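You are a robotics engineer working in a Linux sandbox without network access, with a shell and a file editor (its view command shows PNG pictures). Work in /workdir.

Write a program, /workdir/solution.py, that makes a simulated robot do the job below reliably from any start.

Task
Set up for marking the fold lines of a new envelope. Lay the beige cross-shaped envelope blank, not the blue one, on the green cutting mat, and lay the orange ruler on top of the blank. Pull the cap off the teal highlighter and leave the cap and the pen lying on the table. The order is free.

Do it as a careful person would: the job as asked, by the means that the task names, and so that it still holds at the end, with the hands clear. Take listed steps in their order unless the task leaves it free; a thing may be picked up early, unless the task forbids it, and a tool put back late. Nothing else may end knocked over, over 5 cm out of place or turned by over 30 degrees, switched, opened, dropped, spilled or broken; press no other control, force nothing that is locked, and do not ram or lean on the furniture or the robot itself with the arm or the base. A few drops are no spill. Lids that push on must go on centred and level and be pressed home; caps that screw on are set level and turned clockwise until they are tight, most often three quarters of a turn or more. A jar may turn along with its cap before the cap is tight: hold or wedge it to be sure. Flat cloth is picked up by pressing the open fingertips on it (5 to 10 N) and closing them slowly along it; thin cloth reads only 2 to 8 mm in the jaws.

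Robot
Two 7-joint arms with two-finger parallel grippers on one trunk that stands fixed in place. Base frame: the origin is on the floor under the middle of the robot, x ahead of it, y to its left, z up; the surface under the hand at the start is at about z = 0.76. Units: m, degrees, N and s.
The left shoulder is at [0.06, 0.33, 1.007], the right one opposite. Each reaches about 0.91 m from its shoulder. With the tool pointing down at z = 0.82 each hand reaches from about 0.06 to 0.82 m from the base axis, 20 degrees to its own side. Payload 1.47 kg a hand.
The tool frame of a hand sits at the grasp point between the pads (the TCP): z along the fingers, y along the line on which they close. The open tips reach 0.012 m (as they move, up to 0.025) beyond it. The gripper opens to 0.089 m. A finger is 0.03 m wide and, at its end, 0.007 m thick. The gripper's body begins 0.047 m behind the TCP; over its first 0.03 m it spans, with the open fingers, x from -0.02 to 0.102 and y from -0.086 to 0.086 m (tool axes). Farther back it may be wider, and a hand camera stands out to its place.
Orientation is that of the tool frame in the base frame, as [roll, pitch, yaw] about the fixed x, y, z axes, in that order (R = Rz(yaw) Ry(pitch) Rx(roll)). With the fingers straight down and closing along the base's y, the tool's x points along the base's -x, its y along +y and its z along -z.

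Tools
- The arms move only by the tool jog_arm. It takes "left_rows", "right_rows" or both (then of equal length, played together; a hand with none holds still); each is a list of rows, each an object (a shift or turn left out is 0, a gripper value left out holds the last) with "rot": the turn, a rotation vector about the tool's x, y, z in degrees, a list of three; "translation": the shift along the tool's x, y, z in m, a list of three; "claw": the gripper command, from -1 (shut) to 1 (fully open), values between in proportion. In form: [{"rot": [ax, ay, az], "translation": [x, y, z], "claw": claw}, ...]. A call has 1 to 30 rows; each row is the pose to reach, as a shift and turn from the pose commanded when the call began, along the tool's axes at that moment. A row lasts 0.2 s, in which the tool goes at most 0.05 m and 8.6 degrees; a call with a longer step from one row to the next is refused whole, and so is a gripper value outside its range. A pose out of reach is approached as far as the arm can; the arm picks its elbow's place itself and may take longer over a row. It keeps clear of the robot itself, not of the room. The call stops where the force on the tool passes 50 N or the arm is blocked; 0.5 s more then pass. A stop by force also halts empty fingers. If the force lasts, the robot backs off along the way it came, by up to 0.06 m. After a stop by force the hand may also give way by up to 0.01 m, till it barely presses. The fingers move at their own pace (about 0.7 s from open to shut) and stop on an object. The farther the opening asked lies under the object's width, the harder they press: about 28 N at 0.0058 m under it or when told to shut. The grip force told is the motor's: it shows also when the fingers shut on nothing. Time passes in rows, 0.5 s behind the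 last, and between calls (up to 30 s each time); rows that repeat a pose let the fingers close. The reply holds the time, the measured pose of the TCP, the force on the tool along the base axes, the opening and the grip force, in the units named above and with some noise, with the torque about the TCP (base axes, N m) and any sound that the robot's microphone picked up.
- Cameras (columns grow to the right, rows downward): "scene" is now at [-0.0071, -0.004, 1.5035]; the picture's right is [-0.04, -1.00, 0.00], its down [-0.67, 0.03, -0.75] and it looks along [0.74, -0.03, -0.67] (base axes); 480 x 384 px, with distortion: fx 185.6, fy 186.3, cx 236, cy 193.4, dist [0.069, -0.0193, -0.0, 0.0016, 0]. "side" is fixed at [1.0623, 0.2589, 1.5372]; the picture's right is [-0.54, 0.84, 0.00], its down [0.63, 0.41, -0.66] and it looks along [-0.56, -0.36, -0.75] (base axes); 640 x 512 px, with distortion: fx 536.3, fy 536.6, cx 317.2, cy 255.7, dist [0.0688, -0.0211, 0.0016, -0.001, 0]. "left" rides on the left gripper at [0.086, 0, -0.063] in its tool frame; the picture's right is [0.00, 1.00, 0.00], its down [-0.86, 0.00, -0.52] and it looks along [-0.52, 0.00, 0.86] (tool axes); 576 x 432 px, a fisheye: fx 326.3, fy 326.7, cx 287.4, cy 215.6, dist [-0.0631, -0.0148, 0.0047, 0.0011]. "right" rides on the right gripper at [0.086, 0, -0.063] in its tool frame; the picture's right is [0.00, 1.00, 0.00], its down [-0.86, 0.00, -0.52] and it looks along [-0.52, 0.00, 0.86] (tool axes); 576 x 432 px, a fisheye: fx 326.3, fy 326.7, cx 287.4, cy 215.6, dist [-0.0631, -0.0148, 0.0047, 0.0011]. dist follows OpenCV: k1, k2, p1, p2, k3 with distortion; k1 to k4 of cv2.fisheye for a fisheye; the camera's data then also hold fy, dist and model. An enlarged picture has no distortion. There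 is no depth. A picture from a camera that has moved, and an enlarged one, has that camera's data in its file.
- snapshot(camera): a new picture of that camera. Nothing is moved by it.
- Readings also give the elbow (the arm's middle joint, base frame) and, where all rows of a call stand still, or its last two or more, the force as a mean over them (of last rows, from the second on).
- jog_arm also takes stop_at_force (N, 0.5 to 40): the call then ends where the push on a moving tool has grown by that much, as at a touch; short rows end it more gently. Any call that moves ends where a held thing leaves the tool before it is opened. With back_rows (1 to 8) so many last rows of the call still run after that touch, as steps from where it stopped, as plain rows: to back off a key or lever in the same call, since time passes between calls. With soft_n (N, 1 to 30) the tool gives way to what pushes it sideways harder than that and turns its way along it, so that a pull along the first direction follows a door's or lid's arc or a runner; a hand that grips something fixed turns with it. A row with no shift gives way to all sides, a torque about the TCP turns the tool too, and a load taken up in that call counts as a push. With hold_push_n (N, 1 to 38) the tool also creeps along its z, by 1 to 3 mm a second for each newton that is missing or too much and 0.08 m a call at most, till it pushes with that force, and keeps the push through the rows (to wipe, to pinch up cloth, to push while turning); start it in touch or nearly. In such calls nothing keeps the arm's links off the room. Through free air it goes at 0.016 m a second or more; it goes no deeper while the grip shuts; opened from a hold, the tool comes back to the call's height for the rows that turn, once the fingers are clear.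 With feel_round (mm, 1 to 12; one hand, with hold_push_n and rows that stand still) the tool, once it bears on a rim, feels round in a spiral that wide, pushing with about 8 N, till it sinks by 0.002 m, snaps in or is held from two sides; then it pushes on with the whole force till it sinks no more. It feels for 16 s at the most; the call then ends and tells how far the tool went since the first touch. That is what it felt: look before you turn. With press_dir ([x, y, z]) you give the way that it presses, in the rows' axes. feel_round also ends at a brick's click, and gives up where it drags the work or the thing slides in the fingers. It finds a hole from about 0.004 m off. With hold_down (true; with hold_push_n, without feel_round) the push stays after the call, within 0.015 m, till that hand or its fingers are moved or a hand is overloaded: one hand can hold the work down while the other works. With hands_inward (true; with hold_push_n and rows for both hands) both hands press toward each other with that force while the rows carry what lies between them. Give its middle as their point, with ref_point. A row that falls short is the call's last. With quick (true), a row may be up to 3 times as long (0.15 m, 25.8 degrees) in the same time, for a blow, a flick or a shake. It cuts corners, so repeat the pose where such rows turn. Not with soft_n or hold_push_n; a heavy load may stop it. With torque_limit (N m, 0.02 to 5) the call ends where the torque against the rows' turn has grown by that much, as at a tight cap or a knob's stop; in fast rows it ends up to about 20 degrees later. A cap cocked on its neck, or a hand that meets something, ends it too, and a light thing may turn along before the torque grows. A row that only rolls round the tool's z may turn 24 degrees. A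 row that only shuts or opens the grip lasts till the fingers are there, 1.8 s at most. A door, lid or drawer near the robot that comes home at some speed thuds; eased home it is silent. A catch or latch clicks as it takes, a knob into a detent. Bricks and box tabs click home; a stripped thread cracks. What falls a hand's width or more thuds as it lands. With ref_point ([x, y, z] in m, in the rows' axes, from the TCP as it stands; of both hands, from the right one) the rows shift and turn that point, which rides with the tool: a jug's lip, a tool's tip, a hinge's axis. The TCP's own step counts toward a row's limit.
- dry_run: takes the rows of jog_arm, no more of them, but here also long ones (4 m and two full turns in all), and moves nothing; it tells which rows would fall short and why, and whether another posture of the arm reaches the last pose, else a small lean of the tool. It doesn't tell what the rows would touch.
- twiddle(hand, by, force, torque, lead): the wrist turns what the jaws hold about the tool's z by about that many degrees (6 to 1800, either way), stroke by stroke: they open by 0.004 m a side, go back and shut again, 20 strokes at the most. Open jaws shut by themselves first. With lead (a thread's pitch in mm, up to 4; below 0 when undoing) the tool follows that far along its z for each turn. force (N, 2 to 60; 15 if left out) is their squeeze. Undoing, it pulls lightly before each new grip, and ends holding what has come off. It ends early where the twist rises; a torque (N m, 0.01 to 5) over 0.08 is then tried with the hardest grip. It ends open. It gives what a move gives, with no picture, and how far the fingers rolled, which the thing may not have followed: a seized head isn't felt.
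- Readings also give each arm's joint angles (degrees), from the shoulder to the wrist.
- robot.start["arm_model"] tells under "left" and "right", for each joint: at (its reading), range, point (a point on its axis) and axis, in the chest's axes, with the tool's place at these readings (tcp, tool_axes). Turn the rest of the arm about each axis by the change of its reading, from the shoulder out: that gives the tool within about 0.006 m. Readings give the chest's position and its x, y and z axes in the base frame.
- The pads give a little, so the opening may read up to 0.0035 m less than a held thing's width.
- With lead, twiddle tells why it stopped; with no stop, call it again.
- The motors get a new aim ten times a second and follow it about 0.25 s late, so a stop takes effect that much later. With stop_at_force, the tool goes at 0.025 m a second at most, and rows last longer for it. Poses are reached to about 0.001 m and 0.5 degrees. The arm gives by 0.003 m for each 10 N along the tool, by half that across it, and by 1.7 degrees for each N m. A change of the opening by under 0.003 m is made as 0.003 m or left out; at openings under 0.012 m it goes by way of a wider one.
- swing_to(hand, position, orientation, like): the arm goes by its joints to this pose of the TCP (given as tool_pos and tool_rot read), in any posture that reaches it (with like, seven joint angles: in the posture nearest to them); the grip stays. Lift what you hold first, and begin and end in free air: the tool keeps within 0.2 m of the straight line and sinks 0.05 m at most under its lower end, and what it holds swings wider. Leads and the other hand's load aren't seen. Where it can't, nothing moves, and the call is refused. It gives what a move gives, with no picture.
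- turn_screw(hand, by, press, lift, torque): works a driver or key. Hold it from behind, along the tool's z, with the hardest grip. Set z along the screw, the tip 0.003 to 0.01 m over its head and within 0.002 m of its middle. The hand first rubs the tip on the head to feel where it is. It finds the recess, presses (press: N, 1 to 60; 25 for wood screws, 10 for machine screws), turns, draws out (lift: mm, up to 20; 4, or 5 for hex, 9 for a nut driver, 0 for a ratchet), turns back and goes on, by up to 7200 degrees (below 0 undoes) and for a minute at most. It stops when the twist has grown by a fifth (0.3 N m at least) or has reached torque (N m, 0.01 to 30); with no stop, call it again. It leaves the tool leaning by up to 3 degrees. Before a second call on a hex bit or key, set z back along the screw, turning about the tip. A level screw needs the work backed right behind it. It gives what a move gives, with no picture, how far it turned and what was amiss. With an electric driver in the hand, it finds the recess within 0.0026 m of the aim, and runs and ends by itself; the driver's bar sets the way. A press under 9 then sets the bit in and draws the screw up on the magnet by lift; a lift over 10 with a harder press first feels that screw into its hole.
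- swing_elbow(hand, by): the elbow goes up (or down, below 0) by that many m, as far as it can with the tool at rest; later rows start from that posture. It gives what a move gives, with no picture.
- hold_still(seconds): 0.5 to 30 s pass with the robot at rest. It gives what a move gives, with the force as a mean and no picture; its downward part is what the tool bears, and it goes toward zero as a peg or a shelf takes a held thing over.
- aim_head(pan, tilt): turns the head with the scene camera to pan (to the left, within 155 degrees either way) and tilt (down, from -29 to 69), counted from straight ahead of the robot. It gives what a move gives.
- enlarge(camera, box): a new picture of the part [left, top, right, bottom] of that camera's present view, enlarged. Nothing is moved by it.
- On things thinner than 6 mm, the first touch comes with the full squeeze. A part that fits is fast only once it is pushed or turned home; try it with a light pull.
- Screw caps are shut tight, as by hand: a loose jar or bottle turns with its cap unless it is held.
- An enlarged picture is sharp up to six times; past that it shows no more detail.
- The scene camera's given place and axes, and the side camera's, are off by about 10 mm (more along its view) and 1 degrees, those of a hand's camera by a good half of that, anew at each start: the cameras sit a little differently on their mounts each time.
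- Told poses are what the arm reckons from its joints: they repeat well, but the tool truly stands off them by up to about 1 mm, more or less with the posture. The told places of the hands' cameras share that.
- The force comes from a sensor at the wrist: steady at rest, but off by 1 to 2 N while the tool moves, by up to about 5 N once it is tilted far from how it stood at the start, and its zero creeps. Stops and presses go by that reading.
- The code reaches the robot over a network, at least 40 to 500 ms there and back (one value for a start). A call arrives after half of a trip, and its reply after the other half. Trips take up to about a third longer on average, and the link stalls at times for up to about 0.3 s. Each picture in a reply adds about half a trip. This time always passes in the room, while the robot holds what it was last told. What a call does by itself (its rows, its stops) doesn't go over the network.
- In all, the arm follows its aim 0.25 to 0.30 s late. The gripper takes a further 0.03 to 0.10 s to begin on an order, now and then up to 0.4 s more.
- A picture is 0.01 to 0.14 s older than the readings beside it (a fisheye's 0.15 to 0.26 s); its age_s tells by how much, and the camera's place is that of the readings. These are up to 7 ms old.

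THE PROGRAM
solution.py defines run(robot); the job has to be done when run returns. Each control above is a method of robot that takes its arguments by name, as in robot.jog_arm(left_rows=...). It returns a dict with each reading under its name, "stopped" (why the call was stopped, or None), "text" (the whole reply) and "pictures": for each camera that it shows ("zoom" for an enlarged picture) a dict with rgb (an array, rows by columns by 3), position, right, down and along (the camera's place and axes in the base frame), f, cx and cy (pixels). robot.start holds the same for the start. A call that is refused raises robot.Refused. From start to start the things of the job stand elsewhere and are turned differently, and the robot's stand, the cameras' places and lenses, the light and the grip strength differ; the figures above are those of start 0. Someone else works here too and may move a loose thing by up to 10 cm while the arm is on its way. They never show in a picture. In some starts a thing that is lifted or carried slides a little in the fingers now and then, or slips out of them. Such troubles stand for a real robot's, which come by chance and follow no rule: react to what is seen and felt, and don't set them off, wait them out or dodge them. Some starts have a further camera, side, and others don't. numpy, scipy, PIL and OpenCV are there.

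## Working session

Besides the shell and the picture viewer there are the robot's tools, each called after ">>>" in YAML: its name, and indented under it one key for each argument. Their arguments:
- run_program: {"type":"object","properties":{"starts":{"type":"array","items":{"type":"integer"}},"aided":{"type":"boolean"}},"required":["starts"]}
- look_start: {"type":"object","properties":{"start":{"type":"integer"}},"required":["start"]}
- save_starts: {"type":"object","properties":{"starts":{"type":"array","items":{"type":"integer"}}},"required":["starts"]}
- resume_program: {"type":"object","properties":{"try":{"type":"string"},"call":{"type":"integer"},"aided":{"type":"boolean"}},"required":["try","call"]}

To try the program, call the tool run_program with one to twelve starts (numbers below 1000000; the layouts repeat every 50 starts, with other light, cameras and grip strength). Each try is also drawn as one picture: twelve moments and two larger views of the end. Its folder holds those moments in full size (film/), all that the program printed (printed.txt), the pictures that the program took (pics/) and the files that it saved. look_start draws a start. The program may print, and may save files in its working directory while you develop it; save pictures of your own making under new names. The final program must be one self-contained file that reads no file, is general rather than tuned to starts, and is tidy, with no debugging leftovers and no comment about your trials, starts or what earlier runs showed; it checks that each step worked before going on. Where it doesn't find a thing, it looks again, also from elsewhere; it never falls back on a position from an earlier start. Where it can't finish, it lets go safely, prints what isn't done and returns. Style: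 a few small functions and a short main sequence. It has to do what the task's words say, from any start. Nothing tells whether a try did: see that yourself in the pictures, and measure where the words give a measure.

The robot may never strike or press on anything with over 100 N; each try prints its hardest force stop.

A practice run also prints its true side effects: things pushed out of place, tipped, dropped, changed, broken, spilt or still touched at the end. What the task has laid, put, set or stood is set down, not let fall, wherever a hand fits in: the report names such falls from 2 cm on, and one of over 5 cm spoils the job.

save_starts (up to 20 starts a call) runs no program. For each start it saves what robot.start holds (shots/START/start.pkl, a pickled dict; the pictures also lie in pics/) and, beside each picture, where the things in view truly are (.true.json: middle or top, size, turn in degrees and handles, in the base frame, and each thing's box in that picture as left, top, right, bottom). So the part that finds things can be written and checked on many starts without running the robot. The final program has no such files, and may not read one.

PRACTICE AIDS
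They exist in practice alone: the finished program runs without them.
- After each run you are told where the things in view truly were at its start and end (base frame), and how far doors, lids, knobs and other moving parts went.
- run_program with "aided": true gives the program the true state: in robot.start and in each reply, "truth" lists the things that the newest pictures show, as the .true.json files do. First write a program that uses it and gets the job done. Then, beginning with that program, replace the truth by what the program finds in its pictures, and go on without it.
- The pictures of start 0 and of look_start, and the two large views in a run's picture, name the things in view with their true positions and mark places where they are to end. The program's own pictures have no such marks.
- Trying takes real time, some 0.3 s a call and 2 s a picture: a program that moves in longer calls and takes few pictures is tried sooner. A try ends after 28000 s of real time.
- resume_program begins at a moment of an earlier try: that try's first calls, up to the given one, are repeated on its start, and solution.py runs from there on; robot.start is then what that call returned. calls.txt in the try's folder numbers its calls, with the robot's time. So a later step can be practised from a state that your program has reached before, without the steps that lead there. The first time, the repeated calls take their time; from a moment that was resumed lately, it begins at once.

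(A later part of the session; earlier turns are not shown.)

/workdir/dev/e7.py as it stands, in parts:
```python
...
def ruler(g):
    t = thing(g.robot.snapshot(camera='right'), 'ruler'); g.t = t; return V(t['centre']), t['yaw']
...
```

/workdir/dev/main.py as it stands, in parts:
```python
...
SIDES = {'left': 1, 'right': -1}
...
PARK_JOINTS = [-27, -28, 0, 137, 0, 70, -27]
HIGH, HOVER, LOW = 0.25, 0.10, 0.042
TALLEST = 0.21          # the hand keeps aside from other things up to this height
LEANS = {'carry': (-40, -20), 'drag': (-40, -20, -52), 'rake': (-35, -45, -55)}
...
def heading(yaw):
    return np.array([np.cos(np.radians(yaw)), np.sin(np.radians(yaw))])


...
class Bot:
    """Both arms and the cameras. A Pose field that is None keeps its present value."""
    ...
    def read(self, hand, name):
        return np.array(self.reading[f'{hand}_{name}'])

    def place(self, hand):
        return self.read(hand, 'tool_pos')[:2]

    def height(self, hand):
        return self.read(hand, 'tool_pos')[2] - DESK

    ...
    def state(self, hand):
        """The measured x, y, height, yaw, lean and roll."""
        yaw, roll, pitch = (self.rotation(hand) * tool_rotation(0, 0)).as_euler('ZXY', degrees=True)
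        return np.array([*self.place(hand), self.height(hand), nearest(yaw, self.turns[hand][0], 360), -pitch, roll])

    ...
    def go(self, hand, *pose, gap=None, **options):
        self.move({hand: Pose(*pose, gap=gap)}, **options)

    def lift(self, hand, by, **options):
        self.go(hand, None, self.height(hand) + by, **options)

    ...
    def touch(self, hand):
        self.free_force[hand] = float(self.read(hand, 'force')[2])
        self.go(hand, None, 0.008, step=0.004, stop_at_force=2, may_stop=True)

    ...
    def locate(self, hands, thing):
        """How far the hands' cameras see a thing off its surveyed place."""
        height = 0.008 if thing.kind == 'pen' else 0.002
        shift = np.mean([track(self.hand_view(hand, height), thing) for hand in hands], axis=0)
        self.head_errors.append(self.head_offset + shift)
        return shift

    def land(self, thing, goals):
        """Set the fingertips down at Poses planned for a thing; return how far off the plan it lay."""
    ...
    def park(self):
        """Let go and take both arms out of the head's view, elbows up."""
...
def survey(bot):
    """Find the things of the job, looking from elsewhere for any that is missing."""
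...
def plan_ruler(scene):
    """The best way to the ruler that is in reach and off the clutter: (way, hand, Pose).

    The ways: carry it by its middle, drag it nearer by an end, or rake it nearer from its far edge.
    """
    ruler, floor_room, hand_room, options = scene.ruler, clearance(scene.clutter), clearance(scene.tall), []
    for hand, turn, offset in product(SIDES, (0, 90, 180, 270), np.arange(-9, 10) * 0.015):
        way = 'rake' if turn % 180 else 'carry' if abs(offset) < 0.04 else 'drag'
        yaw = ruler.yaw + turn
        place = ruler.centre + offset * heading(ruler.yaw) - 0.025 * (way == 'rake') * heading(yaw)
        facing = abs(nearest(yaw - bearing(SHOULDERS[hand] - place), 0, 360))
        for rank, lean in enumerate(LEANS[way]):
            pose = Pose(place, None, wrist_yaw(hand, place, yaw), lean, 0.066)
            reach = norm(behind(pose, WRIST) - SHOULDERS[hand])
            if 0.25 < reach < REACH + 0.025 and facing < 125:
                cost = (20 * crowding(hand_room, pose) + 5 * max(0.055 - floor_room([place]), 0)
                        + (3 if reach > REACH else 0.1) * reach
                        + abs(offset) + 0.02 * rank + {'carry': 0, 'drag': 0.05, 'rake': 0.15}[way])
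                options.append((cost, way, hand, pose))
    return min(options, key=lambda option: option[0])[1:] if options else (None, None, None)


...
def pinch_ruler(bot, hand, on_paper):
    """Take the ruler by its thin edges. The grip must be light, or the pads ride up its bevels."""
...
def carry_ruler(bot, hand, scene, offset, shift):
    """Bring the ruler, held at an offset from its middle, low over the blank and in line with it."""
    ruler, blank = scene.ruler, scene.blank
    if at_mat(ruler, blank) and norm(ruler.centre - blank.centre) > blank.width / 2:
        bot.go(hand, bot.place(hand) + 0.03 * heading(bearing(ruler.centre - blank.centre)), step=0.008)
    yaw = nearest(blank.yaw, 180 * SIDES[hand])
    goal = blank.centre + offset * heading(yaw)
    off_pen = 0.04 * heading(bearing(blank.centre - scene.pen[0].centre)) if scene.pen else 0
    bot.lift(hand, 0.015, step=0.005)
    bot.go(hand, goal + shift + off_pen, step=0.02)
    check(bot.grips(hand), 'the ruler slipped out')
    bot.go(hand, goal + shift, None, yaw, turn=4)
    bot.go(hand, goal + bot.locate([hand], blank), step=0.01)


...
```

>>> resume_program:
  try: "runs/044_start224"
  call: 69
  aided: true

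```text
start 224: the program ran to its end; ended at 131 s after 17 calls; force stops 0; side effects: ruler is still touched; picture: runs/045_start224/film.png
truly, at the start (base frame, m): envelope blank middle [0.454, 0.267, 0.761], its own corners [[0.325, 0.338, 0.76], [0.307, 0.254, 0.76], [0.592, 0.2, 0.765], [0.607, 0.272, 0.765]], 100% lying open; green mat top [0.45, 0.001, 0.762], turned 0.0 degrees; ruler middle [0.755, -0.266, 0.761], turned -180.0 degrees; highlighter middle [0.42, -0.23, 0.768], turned -89.0 degrees; cutting mat middle [0.45, 0.0, 0.761], turned 0.0 degrees; glue nozzle middle [0.733, -0.34, 0.935], turned to 0.0 degrees (shut 0.0, open 180.0); finished envelope middle [0.617, -0.441, 0.761], its own corners [[0.505, -0.406, 0.76], [0.511, -0.492, 0.76], [0.594, -0.48, 0.761], [0.589, -0.406, 0.761]], 52% lying open; highlighter cap middle [0.419, -0.183, 0.769], turned 91.0 degrees; long thin paper wedge middle [0.697, 0.169, 0.76], its own corners [[0.653, 0.192, 0.76], [0.649, 0.179, 0.76], [0.744, 0.151, 0.76], [0.743, 0.155, 0.76]], 100% lying open; glue bottle middle [0.733, -0.34, 0.842], turned -90.0 degrees; long wide paper wedge middle [0.71, 0.176, 0.76], its own corners [[0.666, 0.208, 0.761], [0.653, 0.194, 0.76], [0.76, 0.151, 0.761], [0.666, 0.208, 0.761]], 100% lying open; right table drawer middle [0.437, -0.37, 0.664], slid to 0.0 (shut 0.0, open 0.31); paper scrap middle [0.731, 0.172, 0.76], its own corners [[0.725, 0.176, 0.76], [0.725, 0.176, 0.76], [0.733, 0.167, 0.76], [0.733, 0.178, 0.76]], 100% lying open; paper scrap middle [0.729, 0.192, 0.76], its own corners [[0.722, 0.196, 0.76], [0.714, 0.187, 0.76], [0.74, 0.193, 0.76], [0.74, 0.193, 0.76]], 100% lying open; paper strip middle [0.731, 0.184, 0.76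], its own corners [[0.703, 0.184, 0.76], [0.703, 0.184, 0.76], [0.754, 0.184, 0.76], [0.738, 0.191, 0.76]], 100% lying open; paper strip middle [0.736, 0.216, 0.76], its own corners [[0.716, 0.233, 0.76], [0.743, 0.192, 0.76], [0.758, 0.201, 0.76], [0.727, 0.239, 0.76]], 100% lying open
truly, at the end (base frame, m): envelope blank middle [0.352, 0.104, 0.762], its own corners [[0.341, 0.252, 0.76], [0.261, 0.22, 0.76], [0.372, -0.048, 0.763], [0.44, -0.022, 0.763]], 100% lying open; green mat top [0.45, 0.001, 0.762], turned 0.0 degrees; ruler middle [0.452, 0.033, 0.773], turned -177.0 degrees; highlighter middle [0.42, -0.23, 0.768], turned -89.0 degrees; cutting mat middle [0.45, 0.0, 0.761], turned 0.0 degrees; highlighter cap middle [0.419, -0.183, 0.769], turned 91.0 degrees; long thin paper wedge middle [0.697, 0.169, 0.76], its own corners [[0.653, 0.192, 0.76], [0.649, 0.179, 0.76], [0.744, 0.151, 0.76], [0.743, 0.155, 0.76]], 100% lying open; long wide paper wedge middle [0.71, 0.176, 0.76], its own corners [[0.666, 0.208, 0.761], [0.653, 0.194, 0.76], [0.76, 0.151, 0.761], [0.666, 0.208, 0.761]], 100% lying open; paper scrap middle [0.731, 0.172, 0.76], its own corners [[0.725, 0.176, 0.76], [0.725, 0.176, 0.76], [0.733, 0.167, 0.76], [0.733, 0.178, 0.76]], 100% lying open; paper strip middle [0.731, 0.184, 0.76], its own corners [[0.703, 0.184, 0.76], [0.703, 0.184, 0.76], [0.754, 0.184, 0.76], [0.738, 0.191, 0.76]], 100% lying open; paper scrap middle [0.729, 0.192, 0.76], its own corners [[0.722, 0.196, 0.76], [0.714, 0.187, 0.76], [0.74, 0.193, 0.76], [0.74, 0.193, 0.76]], 100% lying open; paper scrap middle [0.758, 0.172, 0.76], its own corners [[0.747, 0.174, 0.76], [0.753, 0.166, 0.76], [0.753, 0.166, 0.76], [0.766, 0.174, 0.76]], 100% lying open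; paper strip middle [0.736, 0.216, 0.76], its own corners [[0.716, 0.233, 0.76], [0.743, 0.192, 0.76], [0.758, 0.201, 0.76], [0.727, 0.239, 0.76]], 100% lying open; paper strip middle [0.779, 0.155, 0.76], its own corners [[0.762, 0.16, 0.76], [0.76, 0.151, 0.76], [0.796, 0.152, 0.76], [0.796, 0.157, 0.76]], 100% lying open; short paper wedge middle [0.772, 0.185, 0.76], its own corners [[0.754, 0.198, 0.76], [0.742, 0.187, 0.761], [0.796, 0.177, 0.761], [0.754, 0.198, 0.76]], 100% lying open; left table drawer middle [0.437, 0.37, 0.664], slid to 0.0 (shut 0.0, open 0.31)
truly, parts that move: glue nozzle turns from 0 (shut) to 180 (open) degrees: 0 at the start, 0 to 0 on the way, 0 at the end; right table drawer slides from 0 (shut) to 310 (open) mm: 0 at the start, 0 to 0 on the way, 0 at the end; left table drawer slides from 0 (shut) to 310 (open) mm: 0 at the start, 0 to 0 on the way, 0 at the end; ink pad lid turns from 0 (shut) to 125 (open) degrees: -0 at the start, -0 to -0 on the way, -0 at the end
[ 8.90000e-01 -2.19000e-01  4.30000e-02 -1.80264e+02 -3.97000e+01
  7.70000e-02] 0.0273 6.2
[ 8.90000e-01 -2.19000e-01  4.30000e-02 -1.80264e+02 -3.97000e+01
  7.70000e-02] [ 0.1  0.3 -0.2] [('ruler', [0.842, -0.219, 0.772]), ('envelope blank', [0.444, -0.005, 0.763])]
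[ 8.410e-01 -1.880e-01  4.300e-02 -1.802e+02 -4.010e+01 -0.000e+00] [-0.1  0.   0.1] [('ruler', [0.793, -0.187, 0.772]), ('envelope blank', [0.444, -0.005, 0.763])]
[ 7.93000e-01 -1.54000e-01  4.40000e-02 -1.80073e+02 -3.96000e+01
 -1.54000e-01] [-0.4  0.5  0.6] [('ruler', [0.744, -0.154, 0.773]), ('envelope blank', [0.444, -0.005, 0.763])]
[ 7.45000e-01 -1.24000e-01  4.20000e-02 -1.80236e+02 -3.97000e+01
 -7.70000e-02] [-0.4  0.4 -0.4] [('ruler', [0.696, -0.125, 0.772]), ('envelope blank', [0.444, -0.005, 0.763])]
[ 6.95000e-01 -9.10000e-02  4.30000e-02 -1.80236e+02 -3.97000e+01
 -7.70000e-02] [-0.3  0.   0.1] [('ruler', [0.647, -0.094, 0.772]), ('envelope blank', [0.444, -0.005, 0.763])]
[ 6.45000e-01 -5.90000e-02  4.30000e-02 -1.80236e+02 -3.97000e+01
 -7.70000e-02] [-0.1  0.5  0.1] [('ruler', [0.597, -0.062, 0.773]), ('envelope blank', [0.417, 0.019, 0.763])]
[ 5.98000e-01 -2.90000e-02  4.30000e-02 -1.80384e+02 -3.98020e+01
  4.61000e-01] [-0.7  0.1  0. ] [('ruler', [0.55, -0.031, 0.772]), ('envelope blank', [0.389, 0.051, 0.763])]
[ 5.49000e-01  5.00000e-03  4.30000e-02 -1.80208e+02 -3.98000e+01
 -2.30000e-01] [-0.1  0.2  0.1] [('ruler', [0.5, 0.002, 0.772]), ('envelope blank', [0.367, 0.081, 0.762])]
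[ 5.00000e-01  3.40000e-02  4.30000e-02 -1.80463e+02 -3.94000e+01
  7.70000e-02] [-0.6  0.  -0.1] [('ruler', [0.451, 0.032, 0.773]), ('envelope blank', [0.352, 0.104, 0.762])]
{'name': 'ruler', 'centre': [0.451, 0.032, 0.773], 'size': [0.31, 0.028, 0.003], 'yaw': -177.0, 'tilt': 3, 'foot_top_z': [0.762, 0.783]}
```

```bash
cd /workdir; cat > dev/r1.py <<'E'

def run(robot):
    bot = Bot(robot)
    bot.turns = {h: (180.0 * s, 0.0) for h, s in SIDES.items()}
    hand = 'right'
    bot.turns[hand] = tuple(bot.state(hand)[3:5])
    def show():
        r = robot.snapshot(camera='side')
        t = {t['name']: t for t in r.get('truth', [])}['ruler']
        print(round(bot.height(hand), 4), bot.read(hand, 'opening'), bot.read(hand, 'finger_force'), t['centre'], t.get('tilt'), t.get('foot_top_z'))
    show()
    for i in range(4):
        bot.lift(hand, 0.01, step=0.005); show()
    bot.go(hand, bot.place(hand) + (-0.15, 0.1), step=0.02); show()
    robot.hold_still(seconds=5); show()
E
cat dev/main.py dev/r1.py > solution.py
```

```text
(no output)
```

>>> resume_program:
  try: "runs/044_start224"
  call: 67
  aided: true

```text
start 224: the program ran to its end; ended at 128 s after 13 calls; force stops 0; side effects: ruler is still touched; picture: runs/046_start224/film.png
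truly, at the start (base frame, m): envelope blank middle [0.454, 0.267, 0.761], its own corners [[0.325, 0.338, 0.76], [0.307, 0.254, 0.76], [0.592, 0.2, 0.765], [0.607, 0.272, 0.765]], 100% lying open; green mat top [0.45, 0.001, 0.762], turned 0.0 degrees; ruler middle [0.755, -0.266, 0.761], turned -180.0 degrees; highlighter middle [0.42, -0.23, 0.768], turned -89.0 degrees; cutting mat middle [0.45, 0.0, 0.761], turned 0.0 degrees; glue nozzle middle [0.733, -0.34, 0.935], turned to 0.0 degrees (shut 0.0, open 180.0); finished envelope middle [0.617, -0.441, 0.761], its own corners [[0.505, -0.406, 0.76], [0.511, -0.492, 0.76], [0.594, -0.48, 0.761], [0.589, -0.406, 0.761]], 52% lying open; highlighter cap middle [0.419, -0.183, 0.769], turned 91.0 degrees; long thin paper wedge middle [0.697, 0.169, 0.76], its own corners [[0.653, 0.192, 0.76], [0.649, 0.179, 0.76], [0.744, 0.151, 0.76], [0.743, 0.155, 0.76]], 100% lying open; glue bottle middle [0.733, -0.34, 0.842], turned -90.0 degrees; long wide paper wedge middle [0.71, 0.176, 0.76], its own corners [[0.666, 0.208, 0.761], [0.653, 0.194, 0.76], [0.76, 0.151, 0.761], [0.666, 0.208, 0.761]], 100% lying open; right table drawer middle [0.437, -0.37, 0.664], slid to 0.0 (shut 0.0, open 0.31); paper scrap middle [0.731, 0.172, 0.76], its own corners [[0.725, 0.176, 0.76], [0.725, 0.176, 0.76], [0.733, 0.167, 0.76], [0.733, 0.178, 0.76]], 100% lying open; paper scrap middle [0.729, 0.192, 0.76], its own corners [[0.722, 0.196, 0.76], [0.714, 0.187, 0.76], [0.74, 0.193, 0.76], [0.74, 0.193, 0.76]], 100% lying open; paper strip middle [0.731, 0.184, 0.76], its own corners [[0.703, 0.184, 0.76], [0.703, 0.184, 0.76], [0.754, 0.184, 0.76], [0.738, 0.191, 0.76]], 100% lying open; paper strip middle [0.736, 0.216, 0.76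], its own corners [[0.716, 0.233, 0.76], [0.743, 0.192, 0.76], [0.758, 0.201, 0.76], [0.727, 0.239, 0.76]], 100% lying open
truly, at the end (base frame, m): envelope blank middle [0.444, -0.005, 0.763], its own corners [[0.302, 0.036, 0.763], [0.303, -0.05, 0.763], [0.593, -0.041, 0.763], [0.593, 0.033, 0.763]], 100% lying open; green mat top [0.45, 0.001, 0.762], turned 0.0 degrees; ruler middle [0.692, -0.121, 0.782], turned -178.0 degrees; highlighter middle [0.42, -0.23, 0.768], turned -89.0 degrees; paper strip middle [0.87, -0.023, 0.76], its own corners [[0.862, 0.0, 0.76], [0.864, -0.046, 0.76], [0.877, -0.046, 0.76], [0.875, 0.0, 0.76]], 100% lying open; glue bottle middle [0.733, -0.34, 0.842], turned -90.0 degrees; glue nozzle middle [0.733, -0.34, 0.935], turned to 0.0 degrees (shut 0.0, open 180.0); bone folder middle [0.825, -0.375, 0.763], turned -8.0 degrees; paper strip middle [0.779, 0.155, 0.76], its own corners [[0.762, 0.16, 0.76], [0.76, 0.151, 0.76], [0.796, 0.152, 0.76], [0.796, 0.157, 0.76]], 100% lying open; paper scrap middle [0.758, 0.172, 0.76], its own corners [[0.747, 0.174, 0.76], [0.753, 0.166, 0.76], [0.753, 0.166, 0.76], [0.766, 0.174, 0.76]], 100% lying open; paper scrap middle [0.731, 0.172, 0.76], its own corners [[0.725, 0.176, 0.76], [0.725, 0.176, 0.76], [0.733, 0.167, 0.76], [0.733, 0.178, 0.76]], 100% lying open; long thin paper wedge middle [0.697, 0.169, 0.76], its own corners [[0.653, 0.192, 0.76], [0.649, 0.179, 0.76], [0.744, 0.151, 0.76], [0.743, 0.155, 0.76]], 100% lying open; rubber stamp middle [1.025, -0.21, 0.774], turned -82.0 degrees; paper strip middle [0.731, 0.184, 0.76], its own corners [[0.703, 0.184, 0.76], [0.703, 0.184, 0.76], [0.754, 0.184, 0.76], [0.738, 0.191, 0.76]], 100% lying open; long wide paper wedge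 middle [0.71, 0.176, 0.76], its own corners [[0.666, 0.208, 0.761], [0.653, 0.194, 0.76], [0.76, 0.151, 0.761], [0.666, 0.208, 0.761]], 100% lying open; short paper wedge middle [0.772, 0.185, 0.76], its own corners [[0.754, 0.198, 0.76], [0.742, 0.187, 0.761], [0.796, 0.177, 0.761], [0.754, 0.198, 0.76]], 100% lying open
truly, parts that move: glue nozzle turns from 0 (shut) to 180 (open) degrees: 0 at the start, 0 to 0 on the way, 0 at the end; right table drawer slides from 0 (shut) to 310 (open) mm: 0 at the start, 0 to 0 on the way, 0 at the end; left table drawer slides from 0 (shut) to 310 (open) mm: 0 at the start, 0 to 0 on the way, 0 at the end; ink pad lid turns from 0 (shut) to 125 (open) degrees: -0 at the start, -0 to -0 on the way, -0 at the end
0.0289 0.0273 6.6 [0.844, -0.22, 0.762] 0 [0.76, 0.763]
0.0287 0.0273 6.3 [0.843, -0.22, 0.762] 0 [0.76, 0.763]
0.0357 0.0273 6.3 [0.842, -0.22, 0.767] 2 [0.76, 0.774]
0.0456 0.0273 6.4 [0.843, -0.22, 0.774] 5 [0.76, 0.788]
0.0555 0.0273 6.3 [0.843, -0.219, 0.782] 8 [0.76, 0.804]
0.0561 0.0273 6.3 [0.692, -0.121, 0.782] 8 [0.76, 0.804]
0.0561 0.0273 6.3 [0.692, -0.121, 0.782] 8 [0.76, 0.804]
```

```bash
cd /workdir; cat > dev/r2.py <<'E'

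def run(robot):
    bot = Bot(robot)
    scene = survey(bot)
    def truth():
        r = robot.snapshot(camera='scene')
        return {t['name']: t for t in r.get('truth', [])}.get('ruler')
    t0 = truth()
    way, hand, pose = plan_ruler(scene)
    print(way, hand, pose.lean, 'survey length %.3f' % scene.ruler.length, 'centre err', np.round((scene.ruler.centre - t0['centre'][:2]) @ heading(pose.yaw), 4))
    shift = bot.land(scene.ruler, {hand: pose})
    print('tracked err along', np.round((scene.ruler.centre + shift - t0['centre'][:2]) @ heading(pose.yaw), 4), 'second look', np.round((scene.ruler.centre + bot.locate([hand], scene.ruler) - t0['centre'][:2]) @ heading(pose.yaw), 4))
    c = np.array(t0['centre'][:2])
    for off in (0.0, 0.012, -0.012, 0.022, -0.022, 0.032):
        try:
            bot.go(hand, None, LOW, gap=0.066)
            bot.go(hand, c + off * heading(pose.yaw), LOW, step=0.02)
            bot.touch(hand)
            pinch_ruler(bot, hand, False)
            h1 = bot.height(hand)
            bot.go(hand, None, 0.05, step=0.005)
            bot.go(hand, None, 0.05, step=0.005)
            robot.hold_still(seconds=2)
            r = robot.snapshot(camera=hand)
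            t = {t['name']: t for t in r.get('truth', [])}.get('ruler')
            print('off %.3f' % ((bot.place(hand) - t['centre'][:2]) @ heading(pose.yaw)), 'h1 %.4f h %.4f' % (h1, bot.height(hand)), 'F', bot.read(hand, 'finger_force'), 'z', t['centre'][2], 'tilt', t.get('tilt'), t.get('foot_top_z'))
            bot.touch(hand)
            bot.go(hand, None, bot.height(hand) + 0.001, gap=0.05)
            r = robot.snapshot(camera=hand)
            c = np.array({t['name']: t for t in r.get('truth', [])}['ruler']['centre'][:2])
        except Setback as e:
            print('setback', off, e)
    bot.park()
E
cat dev/main.py dev/r2.py > solution.py
```

```text
(no output)
```

>>> run_program:
  starts: [208,211,218,219]
  aided: true

```text
start 208: the program ran to its end; ended at 147 s after 117 calls; force stops 0; side effects: none; picture: runs/047_start208/film.png
truly, at the start (base frame, m): envelope blank middle [0.404, 0.267, 0.761], its own corners [[0.275, 0.338, 0.76], [0.257, 0.254, 0.76], [0.542, 0.2, 0.765], [0.557, 0.272, 0.765]], 100% lying open; green mat top [0.4, 0.001, 0.762], turned 0.0 degrees; ruler middle [0.645, -0.133, 0.761], turned 39.0 degrees; highlighter middle [0.37, -0.23, 0.768], turned -89.0 degrees; glue nozzle middle [0.683, -0.34, 0.935], turned to 0.0 degrees (shut 0.0, open 180.0); long thin paper wedge middle [0.647, 0.169, 0.76], its own corners [[0.603, 0.192, 0.76], [0.599, 0.179, 0.76], [0.694, 0.151, 0.76], [0.693, 0.155, 0.76]], 100% lying open; long wide paper wedge middle [0.66, 0.176, 0.76], its own corners [[0.616, 0.208, 0.761], [0.603, 0.194, 0.76], [0.71, 0.151, 0.761], [0.616, 0.208, 0.761]], 100% lying open; paper strip middle [0.681, 0.184, 0.76], its own corners [[0.653, 0.184, 0.76], [0.653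, 0.184, 0.76], [0.704, 0.184, 0.76], [0.688, 0.191, 0.76]], 100% lying open; paper scrap middle [0.679, 0.192, 0.76], its own corners [[0.672, 0.196, 0.76], [0.664, 0.187, 0.76], [0.69, 0.193, 0.76], [0.69, 0.193, 0.76]], 100% lying open; cutting mat middle [0.4, 0.0, 0.761], turned 0.0 degrees; highlighter cap middle [0.369, -0.183, 0.769], turned 91.0 degrees; paper scrap middle [0.708, 0.172, 0.76], its own corners [[0.697, 0.174, 0.76], [0.703, 0.166, 0.76], [0.703, 0.166, 0.76], [0.716, 0.174, 0.76]], 100% lying open; paper strip middle [0.686, 0.216, 0.76], its own corners [[0.666, 0.233, 0.76], [0.693, 0.192, 0.76], [0.708, 0.201, 0.76], [0.677, 0.239, 0.76]], 100% lying open; paper strip middle [0.729, 0.155, 0.76], its own corners [[0.712, 0.16, 0.76], [0.71, 0.151, 0.76], [0.746, 0.152, 0.76], [0.746, 0.157, 0.76]], 100% lying open; short paper wedge middle [0.722, 0.185, 0.76], its own corners [[0.704, 0.198, 0.76], [0.692, 0.187, 0.761], [0.746, 0.177, 0.761], [0.704, 0.198, 0.76]], 100% lying open; glue bottle middle [0.683, -0.34, 0.842], turned -90.0 degrees
truly, at the end (base frame, m): envelope blank middle [0.404, 0.267, 0.761], its own corners [[0.275, 0.338, 0.76], [0.257, 0.254, 0.76], [0.542, 0.2, 0.765], [0.557, 0.272, 0.765]], 100% lying open; green mat top [0.4, 0.001, 0.762], turned 0.0 degrees; ruler middle [0.643, -0.132, 0.762], turned 39.0 degrees; highlighter middle [0.37, -0.23, 0.768], turned -89.0 degrees; finished envelope middle [0.567, -0.441, 0.761], its own corners [[0.455, -0.406, 0.76], [0.461, -0.492, 0.76], [0.544, -0.48, 0.761], [0.539, -0.406, 0.761]], 52% lying open; invitation card middle [0.57, -0.59, 0.76], its own corners [[0.523, -0.536, 0.76], [0.513, -0.633, 0.76], [0.616, -0.644, 0.76], [0.627, -0.547, 0.76]], 100%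 lying open; letter middle [0.61, 0.5, 0.76], its own corners [[0.501, 0.543, 0.76], [0.51, 0.438, 0.76], [0.719, 0.457, 0.76], [0.71, 0.561, 0.76]], 100% lying open; glue nozzle middle [0.683, -0.34, 0.935], turned to 0.0 degrees (shut 0.0, open 180.0); right table drawer middle [0.387, -0.37, 0.664], slid to 0.0 (shut 0.0, open 0.31); left table drawer middle [0.387, 0.37, 0.664], slid to 0.0 (shut 0.0, open 0.31); highlighter cap middle [0.369, -0.183, 0.769], turned 91.0 degrees; blank paper label middle [0.58, -0.7, 0.76], its own corners [[0.547, -0.712, 0.76], [0.606, -0.723, 0.76], [0.612, -0.688, 0.76], [0.553, -0.678, 0.76]], 100% lying open; glue bottle middle [0.683, -0.34, 0.842], turned -90.0 degrees
truly, parts that move: glue nozzle turns from 0 (shut) to 180 (open) degrees: 0 at the start, 0 to 0 on the way, 0 at the end; left table drawer slides from 0 (shut) to 310 (open) mm: 0 at the start, 0 to 0 on the way, 0 at the end; right table drawer slides from 0 (shut) to 310 (open) mm: 0 at the start, 0 to 0 on the way, 0 at the end
carry right -40 survey length 0.313 centre err 0.0003
tracked err along -0.0115 second look -0.0127
off 0.000 h1 0.0326 h 0.0502 F 7.1 z 0.782 tilt 1 [0.78, 0.785]
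off 0.011 h1 0.0335 h 0.0500 F 6.5 z 0.783 tilt 0 [0.781, 0.785]
off -0.014 h1 0.0338 h 0.0498 F 4.6 z 0.782 tilt 1 [0.778, 0.786]
off 0.022 h1 0.0335 h 0.0492 F 6.2 z 0.783 tilt 0 [0.781, 0.785]
off -0.023 h1 0.0337 h 0.0503 F 6.2 z 0.783 tilt 1 [0.779, 0.786]
off 0.031 h1 0.0340 h 0.0500 F 6.2 z 0.783 tilt 0 [0.78, 0.786]

start 211: the program ran to its end; ended at 184 s after 122 calls; force stops 0; side effects: none; picture: runs/047_start211/film.png
truly, at the start (base frame, m): envelope blank middle [0.404, 0.267, 0.761], its own corners [[0.275, 0.338, 0.76], [0.257, 0.254, 0.76], [0.542, 0.2, 0.765], [0.557, 0.272, 0.765]], 100% lying open; green mat top [0.4, 0.001, 0.762], turned 0.0 degrees; ruler middle [0.664, -0.032, 0.761], turned -129.0 degrees; highlighter middle [0.37, -0.23, 0.768], turned -89.0 degrees; glue nozzle middle [0.683, -0.34, 0.935], turned to 0.0 degrees (shut 0.0, open 180.0); highlighter cap middle [0.369, -0.183, 0.769], turned 91.0 degrees; glue bottle middle [0.683, -0.34, 0.842], turned -90.0 degrees; finished envelope middle [0.567, -0.441, 0.761], its own corners [[0.455, -0.406, 0.76], [0.461, -0.492, 0.76], [0.544, -0.48, 0.761], [0.539, -0.406, 0.761]], 52% lying open; cutting mat middle [0.4, 0.0, 0.761], turned 0.0 degrees; right table drawer middle [0.387, -0.37, 0.664], slid to 0.0 (shut 0.0, open 0.31); long thin paper wedge middle [0.647, 0.169, 0.76], its own corners [[0.603, 0.192, 0.76], [0.599, 0.179, 0.76], [0.694, 0.151, 0.76], [0.693, 0.155, 0.76]], 100% lying open; long wide paper wedge middle [0.66, 0.176, 0.76], its own corners [[0.616, 0.208, 0.761], [0.603, 0.194, 0.76], [0.71, 0.151, 0.761], [0.616, 0.208, 0.761]], 100% lying open; paper scrap middle [0.679, 0.192, 0.76], its own corners [[0.672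, 0.196, 0.76], [0.664, 0.187, 0.76], [0.69, 0.193, 0.76], [0.69, 0.193, 0.76]], 100% lying open; paper scrap middle [0.681, 0.172, 0.76], its own corners [[0.675, 0.176, 0.76], [0.675, 0.176, 0.76], [0.683, 0.167, 0.76], [0.683, 0.178, 0.76]], 100% lying open; paper strip middle [0.681, 0.184, 0.76], its own corners [[0.653, 0.184, 0.76], [0.653, 0.184, 0.76], [0.704, 0.184, 0.76], [0.688, 0.191, 0.76]], 100% lying open; paper strip middle [0.686, 0.216, 0.76], its own corners [[0.666, 0.233, 0.76], [0.693, 0.192, 0.76], [0.708, 0.201, 0.76], [0.677, 0.239, 0.76]], 100% lying open
truly, at the end (base frame, m): envelope blank middle [0.404, 0.267, 0.761], its own corners [[0.275, 0.338, 0.76], [0.257, 0.254, 0.76], [0.542, 0.2, 0.765], [0.557, 0.272, 0.765]], 100% lying open; green mat top [0.4, 0.001, 0.762], turned 0.0 degrees; ruler middle [0.663, -0.031, 0.762], turned -129.0 degrees; highlighter middle [0.37, -0.23, 0.768], turned -89.0 degrees; finished envelope middle [0.567, -0.441, 0.761], its own corners [[0.455, -0.406, 0.76], [0.461, -0.492, 0.76], [0.544, -0.48, 0.761], [0.539, -0.406, 0.761]], 52% lying open; invitation card middle [0.57, -0.59, 0.76], its own corners [[0.523, -0.536, 0.76], [0.513, -0.633, 0.76], [0.616, -0.644, 0.76], [0.627, -0.547, 0.76]], 100% lying open; letter middle [0.61, 0.5, 0.76], its own corners [[0.501, 0.543, 0.76], [0.51, 0.438, 0.76], [0.719, 0.457, 0.76], [0.71, 0.561, 0.76]], 100% lying open; glue nozzle middle [0.683, -0.34, 0.935], turned to 0.0 degrees (shut 0.0, open 180.0); right table drawer middle [0.387, -0.37, 0.664], slid to 0.0 (shut 0.0, open 0.31); left table drawer middle [0.387, 0.37, 0.664], slid to 0.0 (shut 0.0, open 0.31); highlighter cap middle [0.369, -0.183, 0.769], turned 91.0 degrees; blank paper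 label middle [0.58, -0.7, 0.76], its own corners [[0.547, -0.712, 0.76], [0.606, -0.723, 0.76], [0.612, -0.688, 0.76], [0.553, -0.678, 0.76]], 100% lying open; glue bottle middle [0.683, -0.34, 0.842], turned -90.0 degrees
truly, parts that move: glue nozzle turns from 0 (shut) to 180 (open) degrees: 0 at the start, 0 to 0 on the way, 0 at the end; right table drawer slides from 0 (shut) to 310 (open) mm: 0 at the start, 0 to 0 on the way, 0 at the end; left table drawer slides from 0 (shut) to 310 (open) mm: 0 at the start, 0 to 0 on the way, 0 at the end
carry right -40 survey length 0.314 centre err -0.0102
tracked err along 0.0047 second look 0.0107
off -0.001 h1 0.0317 h 0.0499 F 6.2 z 0.783 tilt 1 [0.78, 0.786]
off 0.011 h1 0.0319 h 0.0496 F 7.0 z 0.782 tilt 0 [0.781, 0.784]
off -0.011 h1 0.0321 h 0.0491 F 4.4 z 0.782 tilt 0 [0.78, 0.784]
off 0.021 h1 0.0322 h 0.0501 F 9.7 z 0.783 tilt 1 [0.78, 0.786]
off -0.022 h1 0.0313 h 0.0506 F 4.6 z 0.783 tilt 0 [0.781, 0.786]
off 0.032 h1 0.0324 h 0.0503 F 8.6 z 0.783 tilt 1 [0.781, 0.786]

start 218: the program ran to its end; ended at 230 s after 149 calls; force stops 0; side effects: none; picture: runs/047_start218/film.png
truly, at the start (base frame, m): envelope blank middle [0.404, 0.317, 0.761], its own corners [[0.275, 0.388, 0.76], [0.257, 0.304, 0.76], [0.542, 0.25, 0.765], [0.557, 0.322, 0.765]], 100% lying open; green mat top [0.4, 0.051, 0.762], turned 0.0 degrees; ruler middle [0.642, -0.035, 0.761], turned 54.0 degrees; highlighter middle [0.37, -0.18, 0.768], turned -89.0 degrees; cutting mat middle [0.4, 0.05, 0.761], turned 0.0 degrees; highlighter cap middle [0.369, -0.133, 0.769], turned 91.0 degrees; glue nozzle middle [0.683, -0.29, 0.935], turned to 0.0 degrees (shut 0.0, open 180.0); long thin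 paper wedge middle [0.647, 0.219, 0.76], its own corners [[0.603, 0.242, 0.76], [0.599, 0.229, 0.76], [0.694, 0.201, 0.76], [0.693, 0.205, 0.76]], 100% lying open; long wide paper wedge middle [0.66, 0.226, 0.76], its own corners [[0.616, 0.258, 0.761], [0.603, 0.244, 0.76], [0.71, 0.201, 0.761], [0.616, 0.258, 0.761]], 100% lying open; finished envelope middle [0.567, -0.391, 0.761], its own corners [[0.455, -0.356, 0.76], [0.461, -0.442, 0.76], [0.544, -0.43, 0.761], [0.539, -0.356, 0.761]], 52% lying open; paper strip middle [0.681, 0.234, 0.76], its own corners [[0.653, 0.234, 0.76], [0.653, 0.234, 0.76], [0.704, 0.234, 0.76], [0.688, 0.241, 0.76]], 100% lying open; glue bottle middle [0.683, -0.29, 0.842], turned -90.0 degrees; paper strip middle [0.686, 0.266, 0.76], its own corners [[0.666, 0.283, 0.76], [0.693, 0.242, 0.76], [0.708, 0.251, 0.76], [0.677, 0.289, 0.76]], 100% lying open; right table drawer middle [0.387, -0.32, 0.664], slid to 0.0 (shut 0.0, open 0.31); short paper wedge middle [0.722, 0.235, 0.76], its own corners [[0.704, 0.248, 0.76], [0.692, 0.237, 0.761], [0.746, 0.227, 0.761], [0.704, 0.248, 0.76]], 100% lying open; paper strip middle [0.729, 0.205, 0.76], its own corners [[0.712, 0.21, 0.76], [0.71, 0.201, 0.76], [0.746, 0.202, 0.76], [0.746, 0.207, 0.76]], 100% lying open
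truly, at the end (base frame, m): envelope blank middle [0.404, 0.317, 0.761], its own corners [[0.275, 0.388, 0.76], [0.257, 0.304, 0.76], [0.542, 0.25, 0.765], [0.557, 0.322, 0.765]], 100% lying open; green mat top [0.4, 0.051, 0.762], turned 0.0 degrees; ruler middle [0.656, -0.042, 0.762], turned 53.0 degrees; highlighter middle [0.37, -0.18, 0.768], turned -89.0 degrees; invitation card middle [0.57, -0.54, 0.76], its own corners [[0.523, -0.486, 0.76], [0.513, -0.583, 0.76], [0.616, -0.594, 0.76], [0.627, -0.497, 0.76]], 100% lying open; finished envelope middle [0.567, -0.391, 0.761], its own corners [[0.455, -0.356, 0.76], [0.461, -0.442, 0.76], [0.544, -0.43, 0.761], [0.539, -0.356, 0.761]], 52% lying open; left table drawer middle [0.387, 0.42, 0.664], slid to 0.0 (shut 0.0, open 0.31); letter middle [0.61, 0.55, 0.76], its own corners [[0.501, 0.593, 0.76], [0.51, 0.488, 0.76], [0.719, 0.507, 0.76], [0.71, 0.611, 0.76]], 100% lying open; blank paper label middle [0.58, -0.65, 0.76], its own corners [[0.547, -0.662, 0.76], [0.606, -0.673, 0.76], [0.612, -0.638, 0.76], [0.553, -0.628, 0.76]], 100% lying open; glue nozzle middle [0.683, -0.29, 0.935], turned to 0.0 degrees (shut 0.0, open 180.0); right table drawer middle [0.387, -0.32, 0.664], slid to 0.0 (shut 0.0, open 0.31); glue bottle middle [0.683, -0.29, 0.842], turned -90.0 degrees; highlighter cap middle [0.369, -0.133, 0.769], turned 91.0 degrees
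truly, parts that move: glue nozzle turns from 0 (shut) to 180 (open) degrees: 0 at the start, 0 to 0 on the way, 0 at the end; right table drawer slides from 0 (shut) to 310 (open) mm: 0 at the start, 0 to 0 on the way, 0 at the end; left table drawer slides from 0 (shut) to 310 (open) mm: 0 at the start, 0 to 0 on the way, 0 at the end
carry right -40 survey length 0.317 centre err 0.0014
tracked err along -0.0045 second look -0.0017
setback 0.0 the fingers found no hold on the ruler
off 0.012 h1 0.0337 h 0.0503 F 5.6 z 0.783 tilt 1 [0.78, 0.787]
off -0.014 h1 0.0309 h 0.0504 F 4.4 z 0.783 tilt 1 [0.78, 0.786]
off 0.021 h1 0.0316 h 0.0500 F 5.0 z 0.783 tilt 1 [0.78, 0.786]
off -0.023 h1 0.0326 h 0.0501 F 14.1 z 0.783 tilt 1 [0.78, 0.786]
off 0.032 h1 0.0335 h 0.0507 F 9.9 z 0.784 tilt 0 [0.782, 0.786]

start 219: the program ran to its end; ended at 168 s after 126 calls; force stops 0; side effects: none; picture: runs/047_start219/film.png
truly, at the start (base frame, m): envelope blank middle [0.454, 0.367, 0.761], its own corners [[0.324, 0.438, 0.76], [0.307, 0.354, 0.76], [0.592, 0.3, 0.765], [0.607, 0.372, 0.765]], 100% lying open; green mat top [0.45, 0.101, 0.762], turned 0.0 degrees; ruler middle [0.695, 0.025, 0.761], turned 39.0 degrees; highlighter middle [0.42, -0.13, 0.768], turned -89.0 degrees; glue nozzle middle [0.733, -0.24, 0.935], turned to 0.0 degrees (shut 0.0, open 180.0); highlighter cap middle [0.419, -0.083, 0.769], turned 91.0 degrees; finished envelope middle [0.618, -0.341, 0.761], its own corners [[0.505, -0.306, 0.76], [0.511, -0.392, 0.76], [0.595, -0.38, 0.761], [0.589, -0.306, 0.761]], 52% lying open; glue bottle middle [0.733, -0.24, 0.842], turned -90.0 degrees; cutting mat middle [0.45, 0.1, 0.761], turned 0.0 degrees; right table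 drawer middle [0.437, -0.27, 0.664], slid to 0.0 (shut 0.0, open 0.31); invitation card middle [0.62, -0.49, 0.76], its own corners [[0.573, -0.436, 0.76], [0.563, -0.533, 0.76], [0.667, -0.544, 0.76], [0.677, -0.447, 0.76]], 100% lying open; bone folder middle [0.825, -0.275, 0.763], turned -8.0 degrees; long thin paper wedge middle [0.697, 0.269, 0.76], its own corners [[0.653, 0.292, 0.76], [0.649, 0.279, 0.76], [0.744, 0.251, 0.76], [0.743, 0.255, 0.76]], 100% lying open; long wide paper wedge middle [0.71, 0.276, 0.76], its own corners [[0.666, 0.308, 0.761], [0.653, 0.294, 0.76], [0.76, 0.251, 0.761], [0.666, 0.308, 0.761]], 100% lying open; pencil middle [0.84, -0.332, 0.764], turned -4.0 degrees; paper scrap middle [0.729, 0.292, 0.76], its own corners [[0.722, 0.296, 0.76], [0.714, 0.287, 0.76], [0.74, 0.293, 0.76], [0.74, 0.294, 0.76]], 100% lying open
truly, at the end (base frame, m): envelope blank middle [0.454, 0.367, 0.761], its own corners [[0.324, 0.438, 0.76], [0.307, 0.354, 0.76], [0.592, 0.3, 0.765], [0.607, 0.372, 0.765]], 100% lying open; green mat top [0.45, 0.101, 0.762], turned 0.0 degrees; ruler middle [0.693, 0.024, 0.762], turned 38.0 degrees; highlighter middle [0.42, -0.13, 0.768], turned -89.0 degrees; left table drawer middle [0.437, 0.47, 0.664], slid to 0.0 (shut 0.0, open 0.31); invitation card middle [0.62, -0.49, 0.76], its own corners [[0.573, -0.436, 0.76], [0.563, -0.533, 0.76], [0.667, -0.544, 0.76], [0.677, -0.447, 0.76]], 100% lying open; finished envelope middle [0.618, -0.341, 0.761], its own corners [[0.505, -0.306, 0.76], [0.511, -0.392, 0.76], [0.595, -0.38, 0.761], [0.589, -0.306, 0.761]], 52% lying open; blank paper label middle [0.63, -0.6, 0.76], its own corners [[0.597, -0.612, 0.76], [0.657, -0.622, 0.76], [0.663, -0.588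, 0.76], [0.603, -0.578, 0.76]], 100% lying open; letter middle [0.66, 0.6, 0.76], its own corners [[0.551, 0.643, 0.76], [0.56, 0.539, 0.76], [0.769, 0.557, 0.76], [0.76, 0.661, 0.76]], 100% lying open; right table drawer middle [0.437, -0.27, 0.664], slid to 0.0 (shut 0.0, open 0.31); glue nozzle middle [0.733, -0.24, 0.935], turned to 0.0 degrees (shut 0.0, open 180.0)
truly, parts that move: glue nozzle turns from 0 (shut) to 180 (open) degrees: 0 at the start, 0 to 0 on the way, 0 at the end; right table drawer slides from 0 (shut) to 310 (open) mm: 0 at the start, 0 to 0 on the way, 0 at the end; left table drawer slides from 0 (shut) to 310 (open) mm: 0 at the start, 0 to 0 on the way, 0 at the end
carry right -40 survey length 0.327 centre err -0.0204
tracked err along 0.0095 second look 0.0152
off -0.003 h1 0.0298 h 0.0504 F 5.0 z 0.783 tilt 1 [0.779, 0.787]
off 0.011 h1 0.0349 h 0.0504 F 5.3 z 0.784 tilt 1 [0.781, 0.786]
off -0.012 h1 0.0308 h 0.0502 F 3.0 z 0.783 tilt 1 [0.78, 0.786]
off 0.021 h1 0.0304 h 0.0494 F 6.1 z 0.783 tilt 1 [0.78, 0.786]
off -0.023 h1 0.0286 h 0.0506 F 5.3 z 0.783 tilt 1 [0.779, 0.787]
off 0.032 h1 0.0310 h 0.0498 F 5.5 z 0.784 tilt 1 [0.78, 0.787]
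```

```bash
cd /workdir; cp dev/main.py dev/main_v6.py; python - <<'E'
s=open('dev/main.py').read()
s=s.replace("HIGH, HOVER, LOW = 0.25, 0.10, 0.042\n","HIGH, HOVER, CARRY, LOW = 0.25, 0.10, 0.046, 0.042\n")
s=s.replace("'carry' if abs(offset) < 0.04 else 'drag'","'carry' if abs(offset) < 0.02 else 'drag'")
s=s.replace("""    bot.lift(hand, 0.015, step=0.005)
    bot.go(hand, goal + shift + off_pen, step=0.02)
""","""    bot.go(hand, None, CARRY, step=0.005)
    bot.go(hand, goal + shift + off_pen, CARRY, step=0.02)
""")
s=s.replace("""    The ways: carry it by its middle, drag it nearer by an end, or rake it nearer from its far edge.
""","""    The ways: carry it by its middle, drag it nearer by another part (held there, it would droop
    onto the desk), or rake it nearer from its far edge.
""")
open('dev/main.py','w').write(s)
E
diff dev/main.py dev/main_v6.py; cp dev/main.py solution.py; cat dev/t6.py
```

```text
21c21
< HIGH, HOVER, CARRY, LOW = 0.25, 0.10, 0.046, 0.042
---
> HIGH, HOVER, LOW = 0.25, 0.10, 0.042
499,500c499
<     The ways: carry it by its middle, drag it nearer by another part (held there, it would droop
<     onto the desk), or rake it nearer from its far edge.
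---
>     The ways: carry it by its middle, drag it nearer by an end, or rake it nearer from its far edge.
504c503
<         way = 'rake' if turn % 180 else 'carry' if abs(offset) < 0.02 else 'drag'
---
>         way = 'rake' if turn % 180 else 'carry' if abs(offset) < 0.04 else 'drag'
557,558c556,557
<     bot.go(hand, None, CARRY, step=0.005)
<     bot.go(hand, goal + shift + off_pen, CARRY, step=0.02)
---
>     bot.lift(hand, 0.015, step=0.005)
>     bot.go(hand, goal + shift + off_pen, step=0.02)
import sys,glob,importlib; sys.path.insert(0,'/workdir/dev')
from vis import *
f=sorted(glob.glob('/workdir/runs/016_start8/pics/*zoom.png'))
v=View(loadpic(f[2])); th=[find_mat(v),find_blank(v),find_ruler(v)]+find_pen(v)
cl=find_clutter(v,th)
M0=np.array([.411,-.015])+[.006,-.004]
H=[(0,s*.04,z,.012) for s in(-1,1) for z in(.01,-.02)]+[(0,s*.057,-.06,.02) for s in(-1,1)]+[(0,s*.025,z,.037) for s in(-1,1) for z in(-.09,-.12)]
H+=[(.08,0,-.07,.025)]+[(0,0,z,.047) for z in(-.15,-.18,-.21,-.25)]
H=np.array(H)
def gap(p,B):
    P=tool_rotation(p.yaw,p.lean).apply(H[:,:3])+[*p.place,.027]
    def box(c,h): return (norm(np.maximum(np.abs(P-c)-h,0),axis=1)-H[:,3]).min()
    return min(box([*B,.07],[.0185,.0385,.07]),box([*B,.16],[.012,.012,.025]))
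def layout(n):
    T=truth(n); M=np.array(T['green mat']['top'][:2]) if 'green mat' in T else np.array(T['cutting mat']['centre'][:2])
    return M,np.array(T['ruler']['centre'][:2]),nearest(T['ruler']['yaw'],0)
def play(M,c,y):
    cm=[np.roll(m,np.round((M-M0)/CELL).astype(int),(0,1)) for m in cl]; r=Thing('ruler',None,c,y,.31,.028); g=1; seq=[]
    for k in range(6):
        sc=Scene(None,Thing('blank',None,M+[-.005,0],0,.29,.22),r,None,*cm); way,h,p=plan_ruler(sc)
        if not way: seq.append('!'); break
        g=min(g,gap(p,M+[.283,-.34])); seq.append('%s-%s o%.2f y%d l%d'%(way,h[0],(p.place-r.centre)@heading(r.yaw),p.yaw,p.lean))
        if way=='carry':
            if at_mat(r,sc.blank): seq[-1]+=' AT'
            break
        r=r._replace(centre=r.centre+needed_pull(sc,p.yaw if way=='rake' else bearing(M-r.centre)))
    return round(float(g),3),seq
if __name__=='__main__':
  for n in range(40):
    g,seq=play(*layout(n))
    if len(seq)>1 or g<.03 or 'l-40' not in seq[0] or 'AT' in seq[-1]: print(n,g,seq)
  print('21 moved',play(np.array([.45,0]),np.array([.799,-.269]),10))
  rng=np.random.default_rng(0); res=[]
  while len(res)<int(sys.argv[1]):
    M,c,y=layout(rng.integers(40)); c=c+rng.uniform(.06,.1)*heading(rng.uniform(0,360))
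    pts=c-M+np.outer(np.linspace(-.155,.155,30),heading(y))
    if (norm(np.maximum(np.abs(pts-[.283,-.34])-[.0185,.0385],0),axis=1)).min()<.016 or (np.abs(pts)<[.165,.125]).all(1).any(): continue
    g,seq=play(M,c,y); res.append(''.join(s[0] for s in seq))
    if g<.012 or seq[-1][0]!='c' or len(seq)>2: print(M.round(2),(c-M).round(2),round(y),g,seq)
  print(Counter(res))
```

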